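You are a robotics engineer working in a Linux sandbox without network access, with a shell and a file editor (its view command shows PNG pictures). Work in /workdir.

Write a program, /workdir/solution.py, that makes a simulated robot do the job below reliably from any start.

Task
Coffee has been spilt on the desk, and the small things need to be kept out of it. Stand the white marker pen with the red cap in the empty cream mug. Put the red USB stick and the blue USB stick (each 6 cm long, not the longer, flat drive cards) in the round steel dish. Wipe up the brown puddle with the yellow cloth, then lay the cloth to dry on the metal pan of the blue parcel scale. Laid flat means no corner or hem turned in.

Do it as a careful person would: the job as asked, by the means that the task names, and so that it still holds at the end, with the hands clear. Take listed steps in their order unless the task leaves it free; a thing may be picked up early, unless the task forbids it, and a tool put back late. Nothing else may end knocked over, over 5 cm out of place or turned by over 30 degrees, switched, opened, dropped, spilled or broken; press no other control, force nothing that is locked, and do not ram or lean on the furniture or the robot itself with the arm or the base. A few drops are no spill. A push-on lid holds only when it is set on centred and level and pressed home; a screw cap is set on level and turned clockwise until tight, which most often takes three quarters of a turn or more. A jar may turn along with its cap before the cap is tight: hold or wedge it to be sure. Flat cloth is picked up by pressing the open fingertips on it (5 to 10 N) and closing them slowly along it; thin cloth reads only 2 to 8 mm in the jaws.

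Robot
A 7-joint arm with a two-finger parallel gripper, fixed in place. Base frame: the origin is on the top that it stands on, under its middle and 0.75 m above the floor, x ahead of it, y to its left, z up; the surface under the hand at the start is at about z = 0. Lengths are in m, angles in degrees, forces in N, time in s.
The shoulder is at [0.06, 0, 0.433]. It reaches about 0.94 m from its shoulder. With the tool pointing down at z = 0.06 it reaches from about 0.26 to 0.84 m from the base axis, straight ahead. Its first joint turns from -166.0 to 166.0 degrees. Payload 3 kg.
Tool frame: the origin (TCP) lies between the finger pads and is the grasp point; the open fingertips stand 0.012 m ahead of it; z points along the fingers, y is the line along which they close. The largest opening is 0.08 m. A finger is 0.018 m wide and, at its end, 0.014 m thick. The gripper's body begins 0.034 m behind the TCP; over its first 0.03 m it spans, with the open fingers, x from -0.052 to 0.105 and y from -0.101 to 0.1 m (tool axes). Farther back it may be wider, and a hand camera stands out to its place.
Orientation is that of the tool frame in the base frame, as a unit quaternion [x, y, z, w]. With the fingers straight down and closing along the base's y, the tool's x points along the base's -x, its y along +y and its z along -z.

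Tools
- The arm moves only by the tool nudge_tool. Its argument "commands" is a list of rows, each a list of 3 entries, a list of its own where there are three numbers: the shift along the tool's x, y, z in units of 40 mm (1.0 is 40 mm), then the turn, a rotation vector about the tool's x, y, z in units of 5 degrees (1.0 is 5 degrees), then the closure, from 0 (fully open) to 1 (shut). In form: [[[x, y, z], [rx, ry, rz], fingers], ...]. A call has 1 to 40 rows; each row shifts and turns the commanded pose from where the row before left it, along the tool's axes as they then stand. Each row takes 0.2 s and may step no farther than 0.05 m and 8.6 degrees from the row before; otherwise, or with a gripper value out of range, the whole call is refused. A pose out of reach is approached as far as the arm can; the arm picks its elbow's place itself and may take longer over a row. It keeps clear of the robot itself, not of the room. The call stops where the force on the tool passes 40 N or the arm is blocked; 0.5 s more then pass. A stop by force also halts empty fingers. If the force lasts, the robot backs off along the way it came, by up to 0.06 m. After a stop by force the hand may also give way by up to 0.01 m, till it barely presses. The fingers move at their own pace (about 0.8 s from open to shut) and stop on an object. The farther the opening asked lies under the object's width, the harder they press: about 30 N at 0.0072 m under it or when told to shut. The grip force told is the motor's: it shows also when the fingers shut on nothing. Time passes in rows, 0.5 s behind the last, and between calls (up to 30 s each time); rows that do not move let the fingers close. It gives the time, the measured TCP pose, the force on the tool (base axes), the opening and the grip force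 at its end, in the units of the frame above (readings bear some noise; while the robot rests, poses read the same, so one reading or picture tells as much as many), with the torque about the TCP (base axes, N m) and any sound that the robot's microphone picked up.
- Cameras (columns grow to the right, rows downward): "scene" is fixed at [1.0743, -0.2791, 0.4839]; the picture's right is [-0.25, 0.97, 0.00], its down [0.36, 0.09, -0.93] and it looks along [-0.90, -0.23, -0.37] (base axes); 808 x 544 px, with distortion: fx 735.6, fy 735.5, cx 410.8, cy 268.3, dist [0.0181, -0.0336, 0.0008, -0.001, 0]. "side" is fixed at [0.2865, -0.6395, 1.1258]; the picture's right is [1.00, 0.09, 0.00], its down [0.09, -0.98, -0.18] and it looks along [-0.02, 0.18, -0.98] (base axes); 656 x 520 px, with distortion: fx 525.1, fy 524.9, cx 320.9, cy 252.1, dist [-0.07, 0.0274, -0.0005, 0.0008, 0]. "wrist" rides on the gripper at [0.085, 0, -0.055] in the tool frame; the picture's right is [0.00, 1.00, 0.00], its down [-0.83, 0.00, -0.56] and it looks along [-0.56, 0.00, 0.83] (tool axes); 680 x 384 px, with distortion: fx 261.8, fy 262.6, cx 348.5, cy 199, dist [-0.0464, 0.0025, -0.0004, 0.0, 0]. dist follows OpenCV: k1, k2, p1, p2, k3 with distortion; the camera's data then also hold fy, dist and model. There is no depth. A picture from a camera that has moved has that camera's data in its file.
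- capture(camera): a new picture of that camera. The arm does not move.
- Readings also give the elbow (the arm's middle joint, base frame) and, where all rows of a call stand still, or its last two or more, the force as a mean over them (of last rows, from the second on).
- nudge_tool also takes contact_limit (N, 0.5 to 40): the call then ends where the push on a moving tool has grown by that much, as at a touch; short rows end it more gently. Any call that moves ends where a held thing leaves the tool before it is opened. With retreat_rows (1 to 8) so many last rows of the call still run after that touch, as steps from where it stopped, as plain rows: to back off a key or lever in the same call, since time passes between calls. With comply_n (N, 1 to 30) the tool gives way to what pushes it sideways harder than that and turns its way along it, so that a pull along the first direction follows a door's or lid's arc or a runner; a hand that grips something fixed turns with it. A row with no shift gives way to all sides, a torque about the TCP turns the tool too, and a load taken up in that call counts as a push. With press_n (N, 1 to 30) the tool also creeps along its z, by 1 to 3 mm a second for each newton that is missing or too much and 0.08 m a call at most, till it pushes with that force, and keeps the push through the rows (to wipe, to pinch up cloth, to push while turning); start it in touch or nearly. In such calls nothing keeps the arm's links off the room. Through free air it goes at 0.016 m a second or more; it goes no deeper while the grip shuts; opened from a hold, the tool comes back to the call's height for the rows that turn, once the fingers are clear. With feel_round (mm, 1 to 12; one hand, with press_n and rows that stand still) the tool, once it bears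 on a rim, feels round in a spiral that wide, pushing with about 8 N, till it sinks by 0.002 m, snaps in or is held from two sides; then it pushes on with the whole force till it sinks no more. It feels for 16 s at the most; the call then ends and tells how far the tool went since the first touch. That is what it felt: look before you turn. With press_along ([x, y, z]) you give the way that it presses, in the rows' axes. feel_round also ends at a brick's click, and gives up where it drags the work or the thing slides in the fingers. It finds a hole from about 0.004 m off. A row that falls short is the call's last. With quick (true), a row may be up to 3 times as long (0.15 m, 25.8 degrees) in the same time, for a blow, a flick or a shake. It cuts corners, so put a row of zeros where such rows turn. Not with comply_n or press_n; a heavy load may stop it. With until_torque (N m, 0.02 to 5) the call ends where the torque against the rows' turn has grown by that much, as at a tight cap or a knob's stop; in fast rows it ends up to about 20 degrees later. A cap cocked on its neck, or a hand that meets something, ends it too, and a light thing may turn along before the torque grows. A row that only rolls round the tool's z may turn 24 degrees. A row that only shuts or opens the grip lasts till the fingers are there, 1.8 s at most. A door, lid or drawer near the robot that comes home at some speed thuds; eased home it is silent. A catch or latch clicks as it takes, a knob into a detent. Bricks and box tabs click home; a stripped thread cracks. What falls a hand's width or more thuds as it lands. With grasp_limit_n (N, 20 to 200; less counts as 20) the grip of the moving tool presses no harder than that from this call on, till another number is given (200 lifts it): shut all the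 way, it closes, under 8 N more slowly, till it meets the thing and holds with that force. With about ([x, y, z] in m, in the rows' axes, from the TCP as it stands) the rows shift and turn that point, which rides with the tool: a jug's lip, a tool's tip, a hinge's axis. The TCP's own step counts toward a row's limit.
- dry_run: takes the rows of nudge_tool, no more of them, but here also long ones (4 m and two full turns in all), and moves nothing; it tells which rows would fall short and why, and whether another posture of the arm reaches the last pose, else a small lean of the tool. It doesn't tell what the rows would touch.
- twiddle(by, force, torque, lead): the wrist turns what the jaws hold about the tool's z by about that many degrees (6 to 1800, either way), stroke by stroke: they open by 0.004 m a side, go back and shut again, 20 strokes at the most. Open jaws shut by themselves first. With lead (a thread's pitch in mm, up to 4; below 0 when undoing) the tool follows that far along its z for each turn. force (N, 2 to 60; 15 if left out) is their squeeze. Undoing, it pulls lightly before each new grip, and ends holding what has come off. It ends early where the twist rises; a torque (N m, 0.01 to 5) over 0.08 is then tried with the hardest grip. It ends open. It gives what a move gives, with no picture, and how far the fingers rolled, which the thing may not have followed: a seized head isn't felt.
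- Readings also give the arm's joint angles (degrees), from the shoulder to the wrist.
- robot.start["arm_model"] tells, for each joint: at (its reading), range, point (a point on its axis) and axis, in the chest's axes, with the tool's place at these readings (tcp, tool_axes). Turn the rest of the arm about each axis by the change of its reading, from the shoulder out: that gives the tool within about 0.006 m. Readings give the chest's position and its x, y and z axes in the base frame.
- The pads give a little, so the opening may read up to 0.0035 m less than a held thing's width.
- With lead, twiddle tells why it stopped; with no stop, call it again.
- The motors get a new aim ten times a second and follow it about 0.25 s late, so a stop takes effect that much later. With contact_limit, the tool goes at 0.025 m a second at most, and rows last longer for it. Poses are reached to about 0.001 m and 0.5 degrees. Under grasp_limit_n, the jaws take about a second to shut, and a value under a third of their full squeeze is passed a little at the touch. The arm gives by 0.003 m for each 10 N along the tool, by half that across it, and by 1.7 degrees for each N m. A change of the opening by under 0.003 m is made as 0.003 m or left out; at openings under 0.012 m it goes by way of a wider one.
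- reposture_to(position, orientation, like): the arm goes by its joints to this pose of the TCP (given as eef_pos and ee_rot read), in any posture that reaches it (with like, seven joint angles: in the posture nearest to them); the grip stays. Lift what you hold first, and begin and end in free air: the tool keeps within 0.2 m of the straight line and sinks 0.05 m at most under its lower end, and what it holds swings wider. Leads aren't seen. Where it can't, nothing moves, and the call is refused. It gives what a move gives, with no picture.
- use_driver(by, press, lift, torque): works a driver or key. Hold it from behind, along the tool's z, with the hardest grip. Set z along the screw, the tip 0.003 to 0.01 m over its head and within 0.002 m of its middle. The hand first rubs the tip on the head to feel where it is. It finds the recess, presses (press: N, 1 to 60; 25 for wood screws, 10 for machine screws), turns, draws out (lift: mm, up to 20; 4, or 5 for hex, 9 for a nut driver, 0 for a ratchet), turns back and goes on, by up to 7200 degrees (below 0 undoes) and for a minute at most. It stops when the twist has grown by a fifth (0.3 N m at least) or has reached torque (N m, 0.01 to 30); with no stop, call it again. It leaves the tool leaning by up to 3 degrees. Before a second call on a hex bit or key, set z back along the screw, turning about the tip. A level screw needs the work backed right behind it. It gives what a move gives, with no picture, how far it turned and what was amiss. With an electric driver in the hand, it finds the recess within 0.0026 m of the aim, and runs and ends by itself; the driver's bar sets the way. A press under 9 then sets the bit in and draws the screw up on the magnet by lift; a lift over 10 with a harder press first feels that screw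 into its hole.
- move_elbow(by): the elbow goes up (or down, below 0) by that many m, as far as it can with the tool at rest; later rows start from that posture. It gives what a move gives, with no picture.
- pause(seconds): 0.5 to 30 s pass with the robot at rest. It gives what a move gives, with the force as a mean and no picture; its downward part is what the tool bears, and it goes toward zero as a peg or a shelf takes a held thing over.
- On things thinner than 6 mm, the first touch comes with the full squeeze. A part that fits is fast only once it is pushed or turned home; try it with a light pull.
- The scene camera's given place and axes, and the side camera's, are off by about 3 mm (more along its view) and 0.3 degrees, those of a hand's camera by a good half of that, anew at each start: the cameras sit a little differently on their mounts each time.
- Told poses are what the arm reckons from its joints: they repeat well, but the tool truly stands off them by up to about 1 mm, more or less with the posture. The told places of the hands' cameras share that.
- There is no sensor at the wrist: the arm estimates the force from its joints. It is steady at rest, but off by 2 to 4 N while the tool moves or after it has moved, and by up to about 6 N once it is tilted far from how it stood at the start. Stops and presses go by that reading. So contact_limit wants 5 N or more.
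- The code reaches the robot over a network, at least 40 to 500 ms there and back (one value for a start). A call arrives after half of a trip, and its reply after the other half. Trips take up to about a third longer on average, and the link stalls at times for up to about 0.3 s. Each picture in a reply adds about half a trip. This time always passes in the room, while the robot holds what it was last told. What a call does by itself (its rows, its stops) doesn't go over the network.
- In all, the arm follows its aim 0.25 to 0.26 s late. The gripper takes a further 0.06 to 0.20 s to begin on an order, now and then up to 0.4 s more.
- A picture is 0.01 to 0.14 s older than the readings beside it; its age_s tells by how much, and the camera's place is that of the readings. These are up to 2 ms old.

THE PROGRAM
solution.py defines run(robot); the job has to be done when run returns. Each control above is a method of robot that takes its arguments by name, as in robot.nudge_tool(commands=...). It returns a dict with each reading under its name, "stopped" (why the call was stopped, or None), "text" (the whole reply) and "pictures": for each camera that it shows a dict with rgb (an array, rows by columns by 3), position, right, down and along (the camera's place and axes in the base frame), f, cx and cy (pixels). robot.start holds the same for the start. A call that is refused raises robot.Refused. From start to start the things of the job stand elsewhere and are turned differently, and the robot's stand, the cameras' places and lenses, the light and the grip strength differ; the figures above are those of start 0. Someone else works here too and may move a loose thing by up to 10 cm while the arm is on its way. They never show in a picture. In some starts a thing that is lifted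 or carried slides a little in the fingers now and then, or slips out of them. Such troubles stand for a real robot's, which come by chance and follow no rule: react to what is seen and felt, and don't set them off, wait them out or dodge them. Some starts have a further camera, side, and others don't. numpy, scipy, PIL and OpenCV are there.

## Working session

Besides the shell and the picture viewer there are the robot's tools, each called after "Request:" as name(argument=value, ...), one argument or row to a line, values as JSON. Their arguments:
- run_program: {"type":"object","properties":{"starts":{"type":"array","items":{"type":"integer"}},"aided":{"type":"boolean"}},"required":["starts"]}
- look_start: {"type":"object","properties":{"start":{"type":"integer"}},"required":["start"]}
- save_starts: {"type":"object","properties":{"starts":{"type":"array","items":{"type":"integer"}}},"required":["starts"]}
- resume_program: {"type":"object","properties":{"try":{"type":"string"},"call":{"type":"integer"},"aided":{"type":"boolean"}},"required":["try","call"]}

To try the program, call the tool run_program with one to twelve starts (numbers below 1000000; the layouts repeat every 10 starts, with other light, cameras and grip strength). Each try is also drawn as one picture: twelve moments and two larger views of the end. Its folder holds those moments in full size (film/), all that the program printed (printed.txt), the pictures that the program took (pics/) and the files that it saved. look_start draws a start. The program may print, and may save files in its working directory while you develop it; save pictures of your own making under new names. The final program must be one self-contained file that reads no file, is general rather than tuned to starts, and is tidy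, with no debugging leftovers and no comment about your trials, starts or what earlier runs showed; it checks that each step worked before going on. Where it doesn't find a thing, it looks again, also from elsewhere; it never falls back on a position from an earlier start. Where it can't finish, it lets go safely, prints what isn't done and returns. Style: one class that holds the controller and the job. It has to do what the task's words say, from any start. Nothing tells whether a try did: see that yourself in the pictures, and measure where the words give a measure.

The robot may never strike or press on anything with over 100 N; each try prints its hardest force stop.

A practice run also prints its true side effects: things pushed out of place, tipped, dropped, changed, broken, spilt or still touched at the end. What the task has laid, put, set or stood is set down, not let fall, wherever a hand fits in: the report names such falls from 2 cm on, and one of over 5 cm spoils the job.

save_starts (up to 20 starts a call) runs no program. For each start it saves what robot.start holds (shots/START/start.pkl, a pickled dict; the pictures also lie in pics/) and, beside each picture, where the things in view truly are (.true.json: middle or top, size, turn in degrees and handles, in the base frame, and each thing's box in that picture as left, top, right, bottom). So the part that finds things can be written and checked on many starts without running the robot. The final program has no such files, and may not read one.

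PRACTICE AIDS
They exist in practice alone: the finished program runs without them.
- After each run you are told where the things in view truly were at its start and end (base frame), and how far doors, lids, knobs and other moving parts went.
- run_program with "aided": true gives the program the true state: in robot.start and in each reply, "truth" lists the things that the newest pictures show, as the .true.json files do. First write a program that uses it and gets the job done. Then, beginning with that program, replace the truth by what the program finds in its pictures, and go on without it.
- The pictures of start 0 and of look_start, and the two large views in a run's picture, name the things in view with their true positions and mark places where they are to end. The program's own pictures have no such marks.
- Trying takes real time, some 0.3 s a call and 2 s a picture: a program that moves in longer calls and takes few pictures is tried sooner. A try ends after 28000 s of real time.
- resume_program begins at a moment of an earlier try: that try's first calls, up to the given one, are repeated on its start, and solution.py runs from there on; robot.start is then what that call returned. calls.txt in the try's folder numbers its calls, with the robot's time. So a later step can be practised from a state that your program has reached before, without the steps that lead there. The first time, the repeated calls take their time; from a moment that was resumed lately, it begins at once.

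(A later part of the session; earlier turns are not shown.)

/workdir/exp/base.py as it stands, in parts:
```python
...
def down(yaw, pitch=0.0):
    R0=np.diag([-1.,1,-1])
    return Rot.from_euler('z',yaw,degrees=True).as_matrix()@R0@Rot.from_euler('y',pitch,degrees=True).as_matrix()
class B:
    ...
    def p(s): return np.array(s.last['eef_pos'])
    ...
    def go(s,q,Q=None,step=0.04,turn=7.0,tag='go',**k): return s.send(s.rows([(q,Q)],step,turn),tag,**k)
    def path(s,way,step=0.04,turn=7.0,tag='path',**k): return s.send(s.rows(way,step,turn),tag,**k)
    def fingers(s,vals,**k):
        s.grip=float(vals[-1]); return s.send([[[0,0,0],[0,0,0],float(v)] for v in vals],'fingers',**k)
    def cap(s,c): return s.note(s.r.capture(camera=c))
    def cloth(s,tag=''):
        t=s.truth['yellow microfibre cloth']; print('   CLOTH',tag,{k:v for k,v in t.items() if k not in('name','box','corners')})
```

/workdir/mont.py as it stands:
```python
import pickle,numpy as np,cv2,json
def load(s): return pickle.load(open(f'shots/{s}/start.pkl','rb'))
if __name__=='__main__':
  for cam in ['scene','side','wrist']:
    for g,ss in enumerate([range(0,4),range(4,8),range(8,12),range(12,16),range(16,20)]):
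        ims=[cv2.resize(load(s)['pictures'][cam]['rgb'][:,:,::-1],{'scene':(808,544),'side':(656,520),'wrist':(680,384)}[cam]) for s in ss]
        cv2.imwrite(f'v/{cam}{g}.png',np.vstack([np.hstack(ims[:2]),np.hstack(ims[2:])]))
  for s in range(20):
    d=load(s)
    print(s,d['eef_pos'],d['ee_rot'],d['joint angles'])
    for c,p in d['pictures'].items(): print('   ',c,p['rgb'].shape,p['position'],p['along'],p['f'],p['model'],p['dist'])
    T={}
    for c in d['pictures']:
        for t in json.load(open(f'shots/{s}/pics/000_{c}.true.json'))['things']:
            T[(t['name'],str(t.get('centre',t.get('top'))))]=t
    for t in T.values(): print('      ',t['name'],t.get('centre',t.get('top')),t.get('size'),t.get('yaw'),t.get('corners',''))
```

View /workdir/v/a.png

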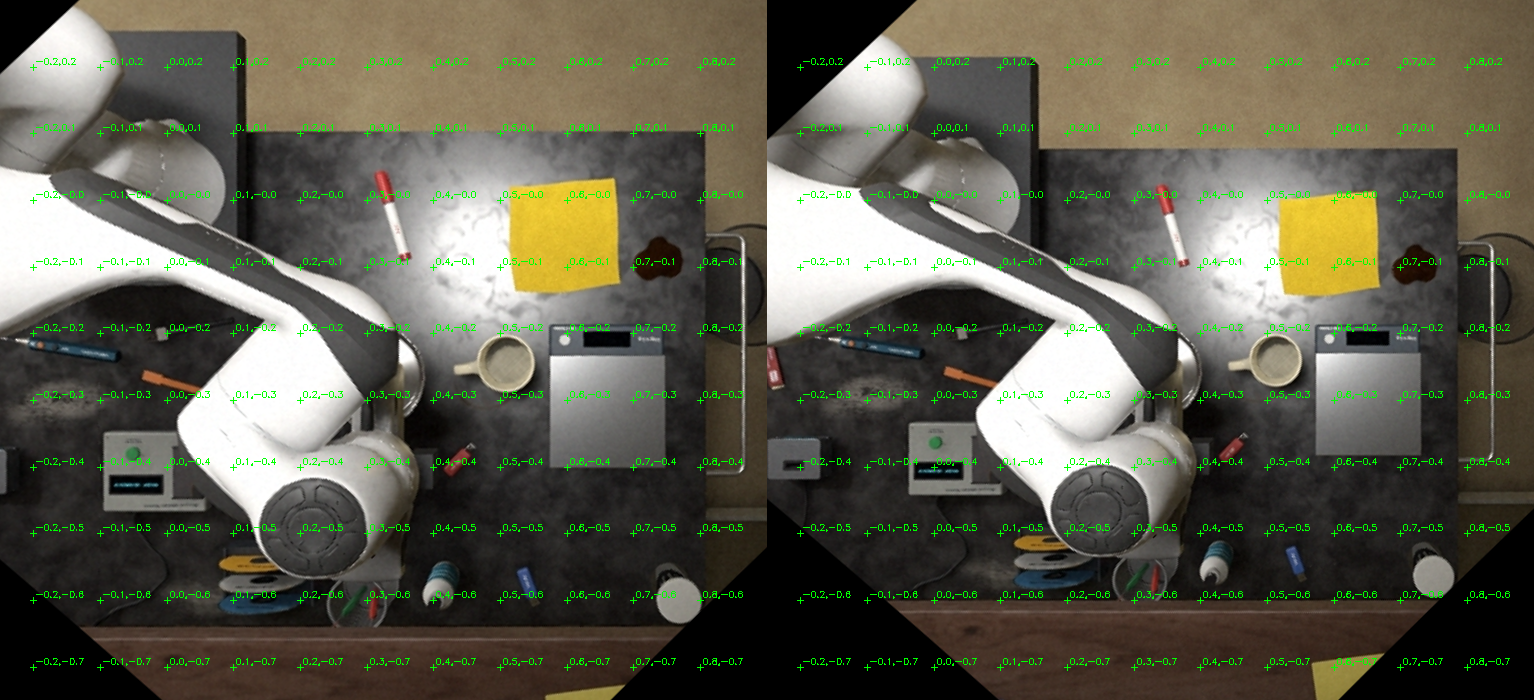

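```bash
cd /workdir; cat exp/base.py > solution.py; cat >> solution.py <<'E'
def run(robot):
    b=B(robot)
    var={0.4051:0,0.1788:1}[robot.start['eef_pos'][0]]
    b.go([0.35,-0.2,0.25])
    A,Bc=np.array([0.525,-0.136]),np.array([0.682,-0.124])
    e=(Bc-A)/np.linalg.norm(Bc-A); n=np.array([-e[1],e[0]]); yaw=np.degrees(np.arctan2(e[1],e[0]))
    inset,g=[(0.025,0.65),(0.04,0.65)][var]
    c=(A+Bc)/2+inset*n
    b.grip=g
    b.path([([*c,0.15],down(yaw)),([*c,0.025],None)])
    b.go([*c,0.005],step=0.004,contact_limit=6)
    b.fingers([g]*3+list(np.linspace(g,1,8))+[1],press_n=7)
    b.cap('scene'); b.cap('wrist'); b.cloth('pinched')
    if var==0:
        b.path([([*c,0.2],None),([0.72,0.07,0.2],down(0))],step=0.03); b.cap('scene'); b.cap('wrist'); b.cloth('hang')
        b.path([([0.72,0.06,0.15],None),([0.73,0.0,0.07],None),([0.735,-0.05,0.03],None)],step=0.02); b.cap('scene'); b.cloth('laid')
    else:
        b.path([([*c,0.025],None),([0.68,-0.04,0.025],down(0)),([0.735,-0.03,0.025],None)],step=0.015); b.cap('scene'); b.cloth('dragged')
    b.go([*b.p[:2],0.018],step=0.005)
    b.go([0.735,-0.145,b.p[2]],step=0.008,press_n=6); b.cap('scene'); b.cloth('wiped')
    y=-0.312-0.078+inset
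    b.path([([0.72,-0.15,0.05],None),([0.69,-0.19,0.065],None),([0.66,-0.25,0.065],None)],step=0.012); b.cap('scene'); b.cloth('up')
    b.path([([0.66,y+0.02,0.06],None),([0.66,y,0.05],None)],step=0.012); b.cap('scene'); b.cap('wrist'); b.cloth('on')
    b.fingers(np.linspace(1,g,5)); b.cap('scene'); b.cloth('open')
    b.path([([0.66,y,0.12],None),([0.66,-0.31,0.2],None)]); b.cap('scene'); b.cap('wrist'); b.cloth('end')
E
cat > sheet.py <<'E'
import sys,glob,cv2,numpy as np
# sheet.py run cam cols [x0 y0 x1 y1 scale] [first last]
run,cam,cols=sys.argv[1],sys.argv[2],int(sys.argv[3]); a=[float(v) for v in sys.argv[4:]]
ims=[]
for r in run.split(','):
  for f in sorted(glob.glob(f'runs/{r}*/pics/*_{cam}.png')):
    n=int(f.split('/')[-1].split('_')[0])
    if n==0 and len(a)<6: continue
    if len(a)>5 and not a[5]<=n<=a[6]: continue
    im=cv2.imread(f)
    if a: im=cv2.resize(im[int(a[1]):int(a[3]),int(a[0]):int(a[2])],None,fx=a[4],fy=a[4],interpolation=cv2.INTER_AREA if a[4]<1 else cv2.INTER_CUBIC)
    cv2.putText(im,f'{r}:{n}',(3,12),0,0.45,(0,255,0)); ims.append(im)
while len(ims)%cols: ims.append(ims[0]*0)
cv2.imwrite('v/a.png',np.vstack([np.hstack(ims[i:i+cols]) for i in range(0,len(ims),cols)]))
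E
```

```text
(no output)
```

Request:
run_program(
  starts=[8,18],
  aided=true,
)

```text
start 8: the program ran to its end; ended at 38 s after 24 calls; force stops 0; side effects: none; picture: runs/003_start8/film.png
truly, at the start (base frame, m): marker pen middle [0.259, -0.093, 0.009], turned -93.0 degrees; mug top [0.45, -0.18, 0.007], turned -90.0 degrees; usb stick middle [0.513, -0.3, 0.005], turned 27.0 degrees; dish top [0.32, -0.26, 0.014], turned 180.0 degrees; usb stick middle [0.559, -0.541, 0.005], turned 47.0 degrees; yellow microfibre cloth middle [0.598, -0.054, 0.003], its own corners [[0.673, 0.033, 0.003], [0.516, 0.021, 0.006], [0.525, -0.136, 0.003], [0.682, -0.124, 0.005]], 100% lying open; parcel scale pan top [0.66, -0.312, 0.032], turned 180.0 degrees; spray head middle [0.42, -0.56, 0.124], slid to 0.0 (shut 0.0, open 0.005); spare heat sink middle [0.3, -0.42, 0.016], turned 180.0 degrees; mug middle [0.45, -0.198, 0.048], turned -90.0 degrees; steel parts dish middle [0.32, -0.26, 0.021], turned 180.0 degrees; screen cleaner middle [0.42, -0.56, 0.056], turned 180.0 degrees; pen pot middle [0.31, -0.57, 0.049], turned 180.0 degrees; red precision screwdriver middle [0.325, -0.593, 0.068], turned -145.0 degrees; green precision screwdriver middle [0.289, -0.588, 0.068], turned 130.0 degrees; paste pot lid middle [0.17, -0.41, 0.023], turned 180.0 degrees
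truly, at the end (base frame, m): marker pen middle [0.259, -0.093, 0.009], turned -93.0 degrees; mug top [0.45, -0.18, 0.007], turned -90.0 degrees; usb stick middle [0.513, -0.3, 0.005], turned 27.0 degrees; dish top [0.32, -0.26, 0.014], turned 180.0 degrees; usb stick middle [0.559, -0.541, 0.005], turned 47.0 degrees; yellow microfibre cloth middle [0.662, -0.308, 0.037], its own corners [[0.746, -0.238, 0.035], [0.589, -0.233, 0.039], [0.591, -0.337, 0.035], [0.729, -0.328, 0.035]], 83% lying open; parcel scale pan top [0.66, -0.312, 0.032], turned 180.0 degrees; scale pan middle [0.66, -0.313, 0.03], slid to -0.0 (shut 0.0, open 0.004); parcel scale middle [0.66, -0.29, 0.011], turned 180.0 degrees; scale tare key middle [0.598, -0.208, 0.024], slid to -0.0 (shut 0.0, open 0.002); mug middle [0.45, -0.198, 0.048], turned -90.0 degrees; bud pot lid middle [0.755, -0.57, 0.081], turned 180.0 degrees; cotton bud middle [0.753, -0.553, 0.04], turned 7.0 degrees; cotton bud middle [0.741, -0.56, 0.04], turned 52.0 degrees; cotton bud middle [0.766, -0.557, 0.04], turned -38.0 degrees; cotton bud middle [0.738, -0.572, 0.04], turned 97.0 degrees
truly, parts that move: spray head slides from 0 (shut) to 5 (open) mm: 0 at the start, 0 to 0 on the way, 0 at the end; scale tare key slides from 0 (shut) to 2 (open) mm: -0 at the start, -0 to -0 on the way, -0 at the end; scale pan slides from 0 (shut) to 4 (open) mm: -0 at the start, -0 to 0.3 on the way, -0 at the end
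as was asked; the commanded pose now lies on the row's line, as far along as the tool got real 5.9
fingers t 10.4 p [0.6024, -0.105, 0.0157] F [1.1, -0.2, 7.3] gap 0.0036 27.6 stop None real 12.6
   CLOTH pinched {'centre': [0.598, -0.063, 0.003], 'top_z': 0.012, 'own_corners': [[0.672, 0.022, 0.003], [0.518, 0.009, 0.005], [0.533, -0.145, 0.003], [0.674, -0.134, 0.004]], 'lies_open': 0.95}
path t 15.1 p [0.7212, 0.0689, 0.1969] F [-0.6, -1.4, 0.1] gap 0.0036 27.5 stop None real 17.0
   CLOTH hang {'centre': [0.724, 0.072, 0.131], 'top_z': 0.193, 'own_corners': [[0.781, 0.1, 0.057], [0.683, 0.07, 0.047], [0.652, 0.068, 0.15], [0.788, 0.059, 0.152]], 'lies_open': 0.26}
path t 19.4 p [0.7337, -0.0491, 0.0298] F [-0.1, 0.5, -0.9] gap 0.0036 27.5 stop None real 19.5
   CLOTH laid {'centre': [0.729, -0.009, 0.011], 'top_z': 0.033, 'own_corners': [[0.787, 0.079, 0.007], [0.677, 0.057, 0.009], [0.659, -0.067, 0.005], [0.804, -0.07, 0.003]], 'lies_open': 0.72}
go t 21.2 p [0.7345, -0.0493, 0.0192] F [0.2, -0.2, 2.7] gap 0.0036 27.3 stop None real 6.6
go t 24.4 p [0.7362, -0.144, 0.0176] F [-1.5, 4.5, 6.7] gap 0.0036 27.7 stop None real 15.1
   CLOTH wiped {'centre': [0.733, -0.097, 0.006], 'top_z': 0.022, 'own_corners': [[0.809, -0.017, 0.003], [0.655, -0.025, 0.007], [0.664, -0.169, 0.007], [0.8, -0.121, 0.003]], 'lies_open': 0.86}
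path t 28.7 p [0.6588, -0.2513, 0.0624] F [0.2, 0.7, -0.7] gap 0.0036 27.5 stop None real 16.2
   CLOTH up {'centre': [0.665, -0.206, 0.03], 'top_z': 0.057, 'own_corners': [[0.754, -0.15, 0.003], [0.601, -0.13, 0.004], [0.597, -0.221, 0.031], [0.726, -0.225, 0.033]], 'lies_open': 0.74}
path t 32.0 p [0.66, -0.3652, 0.0514] F [-0.6, 1.8, 3.1] gap 0.0036 28.3 stop None real 17.1
   CLOTH on {'centre': [0.661, -0.315, 0.037], 'top_z': 0.05, 'own_corners': [[0.745, -0.244, 0.035], [0.589, -0.239, 0.039], [0.596, -0.337, 0.035], [0.725, -0.33, 0.034]], 'lies_open': 0.81}
fingers t 34.7 p [0.6598, -0.3649, 0.0507] F [-0.8, -0.7, 2.3] gap 0.0284 0.1 stop None real 8.6
   CLOTH open {'centre': [0.662, -0.308, 0.037], 'top_z': 0.05, 'own_corners': [[0.746, -0.238, 0.035], [0.589, -0.233, 0.039], [0.592, -0.338, 0.035], [0.729, -0.329, 0.035]], 'lies_open': 0.83}
path t 37.0 p [0.66, -0.3094, 0.199] F [-0.1, -1.6, -1.2] gap 0.0284 0.0 stop None real 5.4
   CLOTH end {'centre': [0.662, -0.308, 0.037], 'top_z': 0.05, 'own_corners': [[0.746, -0.238, 0.035], [0.589, -0.233, 0.039], [0.591, -0.337, 0.035], [0.729, -0.328, 0.035]], 'lies_open': 0.83}

start 18: the program ran to its end; ended at 32 s after 21 calls; force stops 0; side effects: none; picture: runs/003_start18/film.png
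truly, at the start (base frame, m): marker pen middle [0.259, -0.093, 0.009], turned -93.0 degrees; mug top [0.45, -0.18, 0.007], turned -90.0 degrees; usb stick middle [0.513, -0.3, 0.005], turned 27.0 degrees; dish top [0.32, -0.26, 0.014], turned 180.0 degrees; usb stick middle [0.559, -0.541, 0.005], turned 47.0 degrees; yellow microfibre cloth middle [0.598, -0.054, 0.003], its own corners [[0.673, 0.033, 0.003], [0.516, 0.021, 0.006], [0.525, -0.136, 0.003], [0.682, -0.124, 0.005]], 100% lying open; parcel scale pan top [0.66, -0.312, 0.032], turned 180.0 degrees; paste pot lid middle [0.17, -0.41, 0.023], turned 180.0 degrees; blue microfibre cloth middle [0.267, -0.532, 0.603], its own corners [[0.324, -0.479, 0.603], [0.219, -0.479, 0.606], [0.211, -0.583, 0.603], [0.316, -0.583, 0.604]], 100% lying open; rescue disc middle [0.17, -0.52, 0.063], turned 180.0 degrees; thermal paste pot middle [0.17, -0.41, 0.012], turned 180.0 degrees; backup disc middle [0.17, -0.548, 0.063], turned 180.0 degrees; spare memory module middle [0.14, -0.255, 0.002], turned 161.0 degrees; spare heat sink middle [0.3, -0.42, 0.016], turned 180.0 degrees; drivers disc middle [0.17, -0.576, 0.063], turned 180.0 degrees; returned memory module middle [0.205, -0.235, 0.002], turned -166.0 degrees
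truly, at the end (base frame, m): marker pen middle [0.259, -0.093, 0.009], turned -93.0 degrees; mug top [0.45, -0.18, 0.007], turned -90.0 degrees; usb stick middle [0.513, -0.3, 0.005], turned 27.0 degrees; dish top [0.32, -0.26, 0.014], turned 180.0 degrees; usb stick middle [0.559, -0.541, 0.005], turned 47.0 degrees; yellow microfibre cloth middle [0.647, -0.303, 0.038], its own corners [[0.721, -0.231, 0.035], [0.566, -0.253, 0.038], [0.571, -0.346, 0.035], [0.687, -0.267, 0.034]], 69% lying open; parcel scale pan top [0.66, -0.312, 0.032], turned 180.0 degrees; scale pan middle [0.66, -0.313, 0.03], slid to -0.0 (shut 0.0, open 0.004); parcel scale middle [0.66, -0.29, 0.011], turned 180.0 degrees; scale tare key middle [0.598, -0.208, 0.024], slid to -0.0 (shut 0.0, open 0.002); mug middle [0.45, -0.198, 0.048], turned -90.0 degrees; bud pot lid middle [0.755, -0.57, 0.081], turned 180.0 degrees; cotton bud middle [0.753, -0.553, 0.04], turned 7.0 degrees; cotton bud middle [0.741, -0.56, 0.04], turned 52.0 degrees; cotton bud middle [0.766, -0.557, 0.04], turned -38.0 degrees; cotton bud middle [0.738, -0.572, 0.04], turned 97.0 degrees
truly, parts that move: scale tare key slides from 0 (shut) to 2 (open) mm: -0 at the start, -0 to -0 on the way, -0 at the end; spray head slides from 0 (shut) to 5 (open) mm: 0 at the start, 0 to 0 on the way, 0 at the end; scale pan slides from 0 (shut) to 4 (open) mm: -0 at the start, -0 to 0.5 on the way, -0 at the end
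97] F [-1.1, -1.3, 0.9] gap 0.08 0.0 stop None real 2.6
path t 5.1 p [0.6006, -0.0907, 0.026] F [0.4, -0.2, 0.8] gap 0.0276 0.0 stop None real 3.7
go t 6.7 p [0.6012, -0.0894, 0.0176] F [0.9, -0.4, 2.9] gap 0.0276 0.1 stop stopped in row 5: the force on the tool changed by as much as was asked; the commanded pose now lies on the row's line, as far along as the tool got real 6.0
fingers t 14.7 p [0.6017, -0.0894, 0.0173] F [0.6, -0.9, 7.1] gap 0.0042 10.3 stop None real 30.1
   CLOTH pinched {'centre': [0.599, -0.06, 0.004], 'top_z': 0.024, 'own_corners': [[0.675, 0.021, 0.003], [0.519, 0.011, 0.006], [0.531, -0.133, 0.004], [0.671, -0.134, 0.005]], 'lies_open': 0.93}
path t 17.9 p [0.7337, -0.03, 0.0228] F [0.7, -0.9, 0.3] gap 0.0038 9.3 stop None real 14.6
   CLOTH dragged {'centre': [0.716, -0.006, 0.008], 'top_z': 0.042, 'own_corners': [[0.791, 0.063, 0.003], [0.635, 0.051, 0.007], [0.647, -0.027, 0.019], [0.748, -0.086, 0.003]], 'lies_open': 0.71}
go t 18.8 p [0.7342, -0.0302, 0.0187] F [-1.1, -0.4, 4.9] gap 0.0038 9.3 stop None real 3.6
go t 22.4 p [0.7357, -0.1445, 0.0185] F [1.9, 1.1, 6.8] gap 0.0039 9.9 stop None real 16.1
   CLOTH wiped {'centre': [0.724, -0.116, 0.007], 'top_z': 0.045, 'own_corners': [[0.808, -0.053, 0.003], [0.652, -0.047, 0.007], [0.65, -0.137, 0.018], [0.749, -0.184, 0.003]], 'lies_open': 0.71}
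path t 25.9 p [0.6588, -0.251, 0.0625] F [0.7, -1.0, -1.1] gap 0.0038 9.6 stop None real 13.9
   CLOTH up {'centre': [0.654, -0.212, 0.033], 'top_z': 0.072, 'own_corners': [[0.736, -0.16, 0.003], [0.58, -0.161, 0.003], [0.575, -0.246, 0.04], [0.697, -0.181, 0.023]], 'lies_open': 0.57}
path t 28.4 p [0.6604, -0.3501, 0.052] F [0.4, 1.8, 6.2] gap 0.0039 9.5 stop None real 11.4
   CLOTH on {'centre': [0.649, -0.309, 0.038], 'top_z': 0.061, 'own_corners': [[0.719, -0.234, 0.034], [0.566, -0.262, 0.037], [0.577, -0.358, 0.035], [0.686, -0.271, 0.034]], 'lies_open': 0.66}
fingers t 30.3 p [0.6594, -0.3518, 0.0521] F [0.9, -2.2, 4.6] gap 0.0276 0.2 stop None real 6.8
   CLOTH open {'centre': [0.648, -0.304, 0.038], 'top_z': 0.051, 'own_corners': [[0.72, -0.23, 0.035], [0.565, -0.257, 0.038], [0.574, -0.352, 0.035], [0.686, -0.267, 0.034]], 'lies_open': 0.69}
path t 32.0 p [0.6601, -0.3082, 0.1982] F [1.6, -1.2, -1.1] gap 0.0276 0.0 stop None real 4.9
   CLOTH end {'centre': [0.647, -0.303, 0.038], 'top_z': 0.051, 'own_corners': [[0.721, -0.231, 0.035], [0.566, -0.253, 0.038], [0.571, -0.346, 0.035], [0.687, -0.267, 0.034]], 'lies_open': 0.69}
```

```bash
cd /workdir; ls runs
```

```text
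002_start8
003_start18
003_start8
```

```bash
cd /workdir; python3 sheet.py 003_start8 scene 4 150 250 500 544 1.2; cp v/a.png v/b.png; python3 sheet.py 003_start8,003_start18 wrist 3 0 0 680 384 0.8
```

```text
(no output)
```

View /workdir/v/b.png

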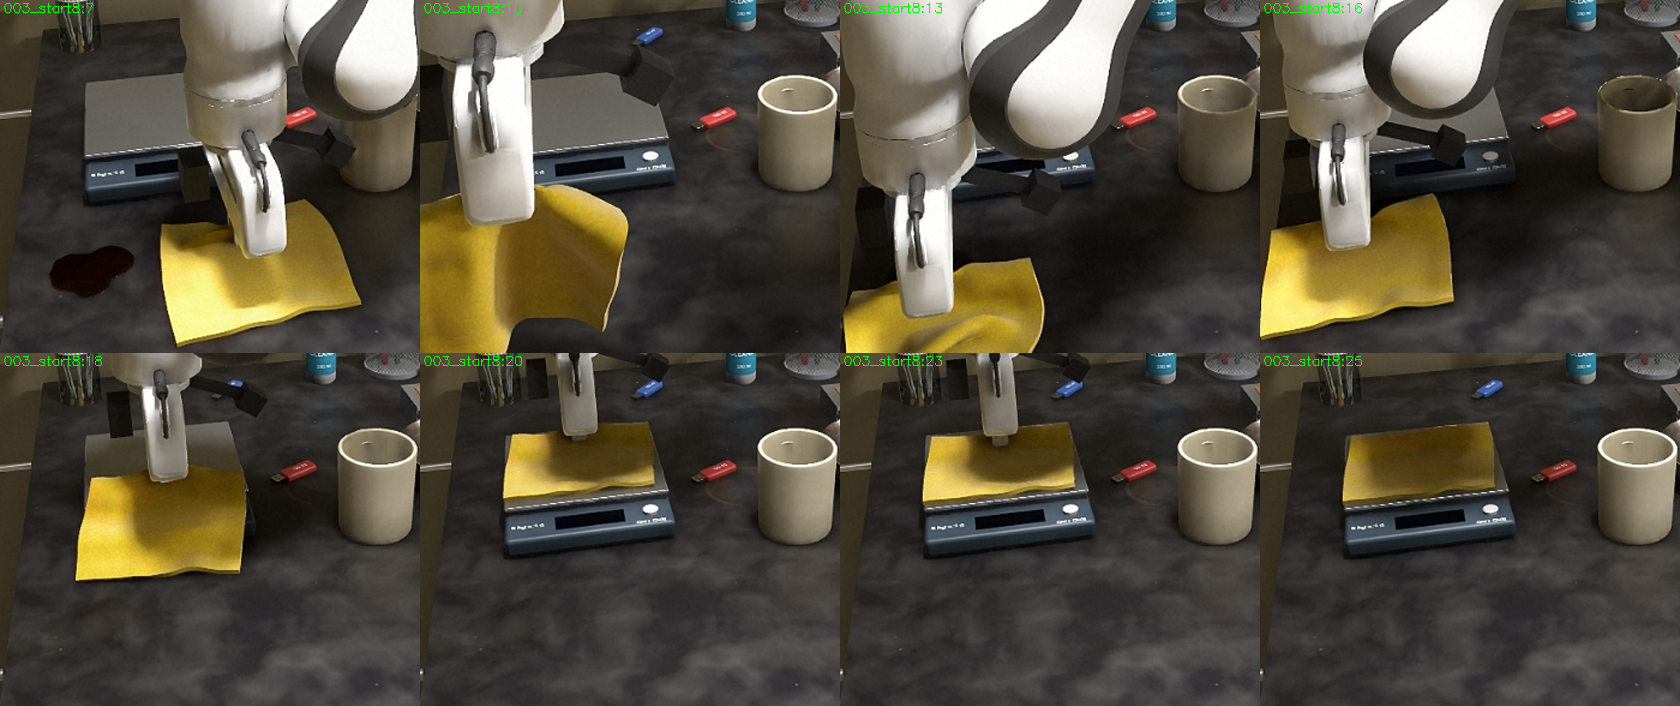

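View /workdir/v/a.png

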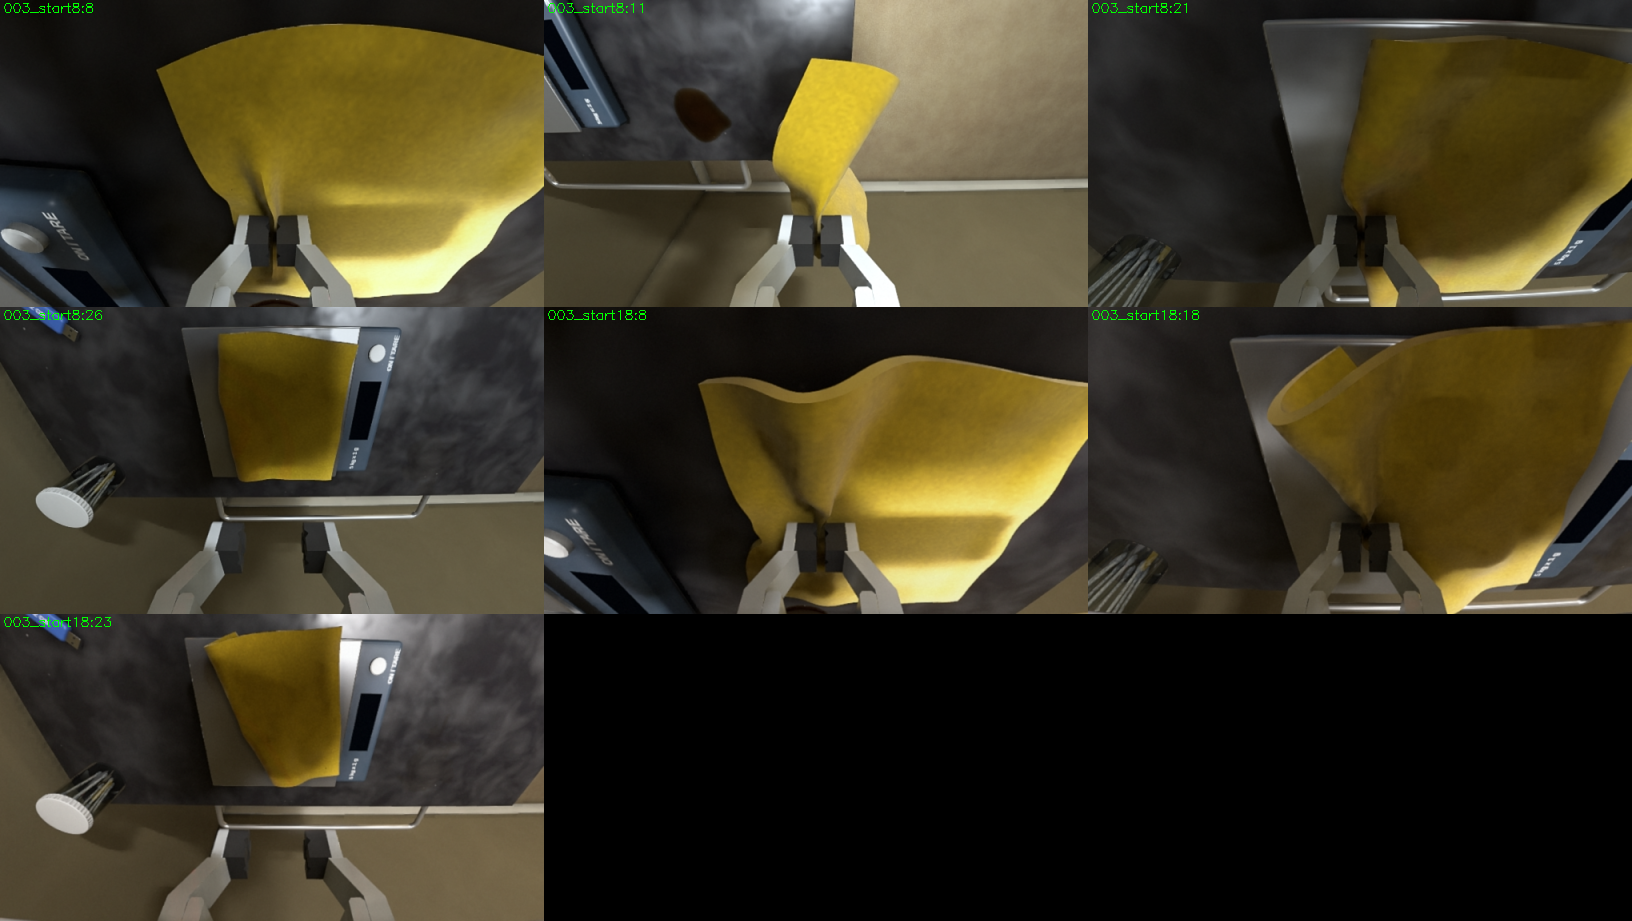

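```bash
cd /workdir; python3 - <<'E'
from mont import *
tab={}
for s in range(20):
    d=load(s)
    for c in d['pictures']:
        for t in json.load(open(f'shots/{s}/pics/000_{c}.true.json'))['things']:
            if t['name']=='parcel scale pan': tab[d['eef_pos'][0]]=(s,t['top'][:2],t['yaw'])
open('exp/base.py','a').write('TAB='+repr(tab)+'''
import builtins
LOG=[]
def print(*a):
    LOG.append(' '.join(str(x) for x in a)); open('log.txt','w').write('\\n'.join(LOG)+'\\n')
class D(B):
    """moves given in the frame of start 8"""
    def __init__(s,robot,key=None):
        B.__init__(s,robot); s.no,pan,yaw=TAB[key or robot.start['eef_pos'][0]]
        s.W=Rot.from_euler('z',yaw-180,degrees=True).as_matrix(); s.o=np.array([*pan,0])-s.W@[0.66,-0.312,0]
    @property
    def p(s): return s.W.T@(np.array(s.last['eef_pos'])-s.o)
    @property
    def R(s): return s.W.T@Rot.from_quat(s.last['ee_rot']).as_matrix()
    def cloth(s,tag=''):
        t=s.truth['yellow microfibre cloth']; f=lambda q:((np.array(q)-s.o)@s.W*1000).round().astype(int).tolist()
        print('   CLOTH',tag,'tcp',(s.p*1000).round().astype(int).tolist(),'c',f(t['centre']),'top',t['top_z'],f(t['own_corners']),t['lies_open'],'gap',s.last['finger_gap'],s.last['gripper_force'])
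    def see(s,tag,*cams):
        for c in cams or ('scene',): s.cap(c)
        s.cloth(tag)
''')
E
cat exp/base.py > solution.py; cat >> solution.py <<'E'
def U(a): return np.array([np.cos(np.radians(a)),np.sin(np.radians(a))])
def run(robot):
    b=D(robot)
    var={8:0,10:1,5:2,7:3,9:4,0:5}[b.no]
    b.go([0.5,-0.15,0.25],down(0))
    A,Bc=np.array([0.525,-0.136]),np.array([0.682,-0.124]); ya=4.4
    g=0.65
    # pinch point, lead direction, tool yaw relative to lead direction
    if var==0: c,lead,rel,inset=(A+Bc)/2,ya-90,90,0.025
    if var==1: c,lead,rel,inset=Bc,ya-45,90,0.036
    if var==2: c,lead,rel,inset=Bc,ya-45,0,0.03
    if var==3: c,lead,rel,inset=(A+Bc)/2,ya-90,0,0.012
    if var==4: c,lead,rel,inset=(A+Bc)/2,ya-90,90,0.012
    if var==5: c,lead,rel,inset=Bc,ya-45,90,0.022
    c=c-inset*U(lead)
    b.grip=g
    b.path([([*c,0.15],down(lead+rel)),([*c,0.025],None)])
    b.go([*c,0.005],step=0.004,contact_limit=6)
    b.fingers([g]*3+list(np.linspace(g,1,8))+[1],press_n=7)
    b.see('pinched','wrist')
    hem=var in(0,3,4)
    half=0.0785 if hem else 0.111
    L=2*half-inset
    lead=-90 if hem else -45; u=U(lead); pan=np.array([0.66,-0.312])
    end=pan+(half-inset)*u; st=pan-(half+0.035)*u; z=0.032
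    b.path([([*(c-0.05*u),0.1],None),([*(c-0.07*u),L+z+0.02],None),([*st,L+z+0.02],down(lead+rel))],step=0.03); b.see('hang','scene','wrist')
    b.path([([*(st+0.02*u),z+L-0.01],None),([*((st+end)/2+0.01*u),z+L*0.62],None)],step=0.015); b.see('half')
    b.path([([*(end-0.005*u),z+0.06],None)],step=0.015); b.see('near')
    b.path([([*(end),z+0.045],None),([*(end),z+0.019],None)],step=0.01); b.see('down')
    b.fingers(np.linspace(1,g,5))
    b.path([([*end,0.12],None),([0.68,-0.31,0.2],down(0))]); b.see('end','scene','wrist')
E
```

```text
(no output)
```

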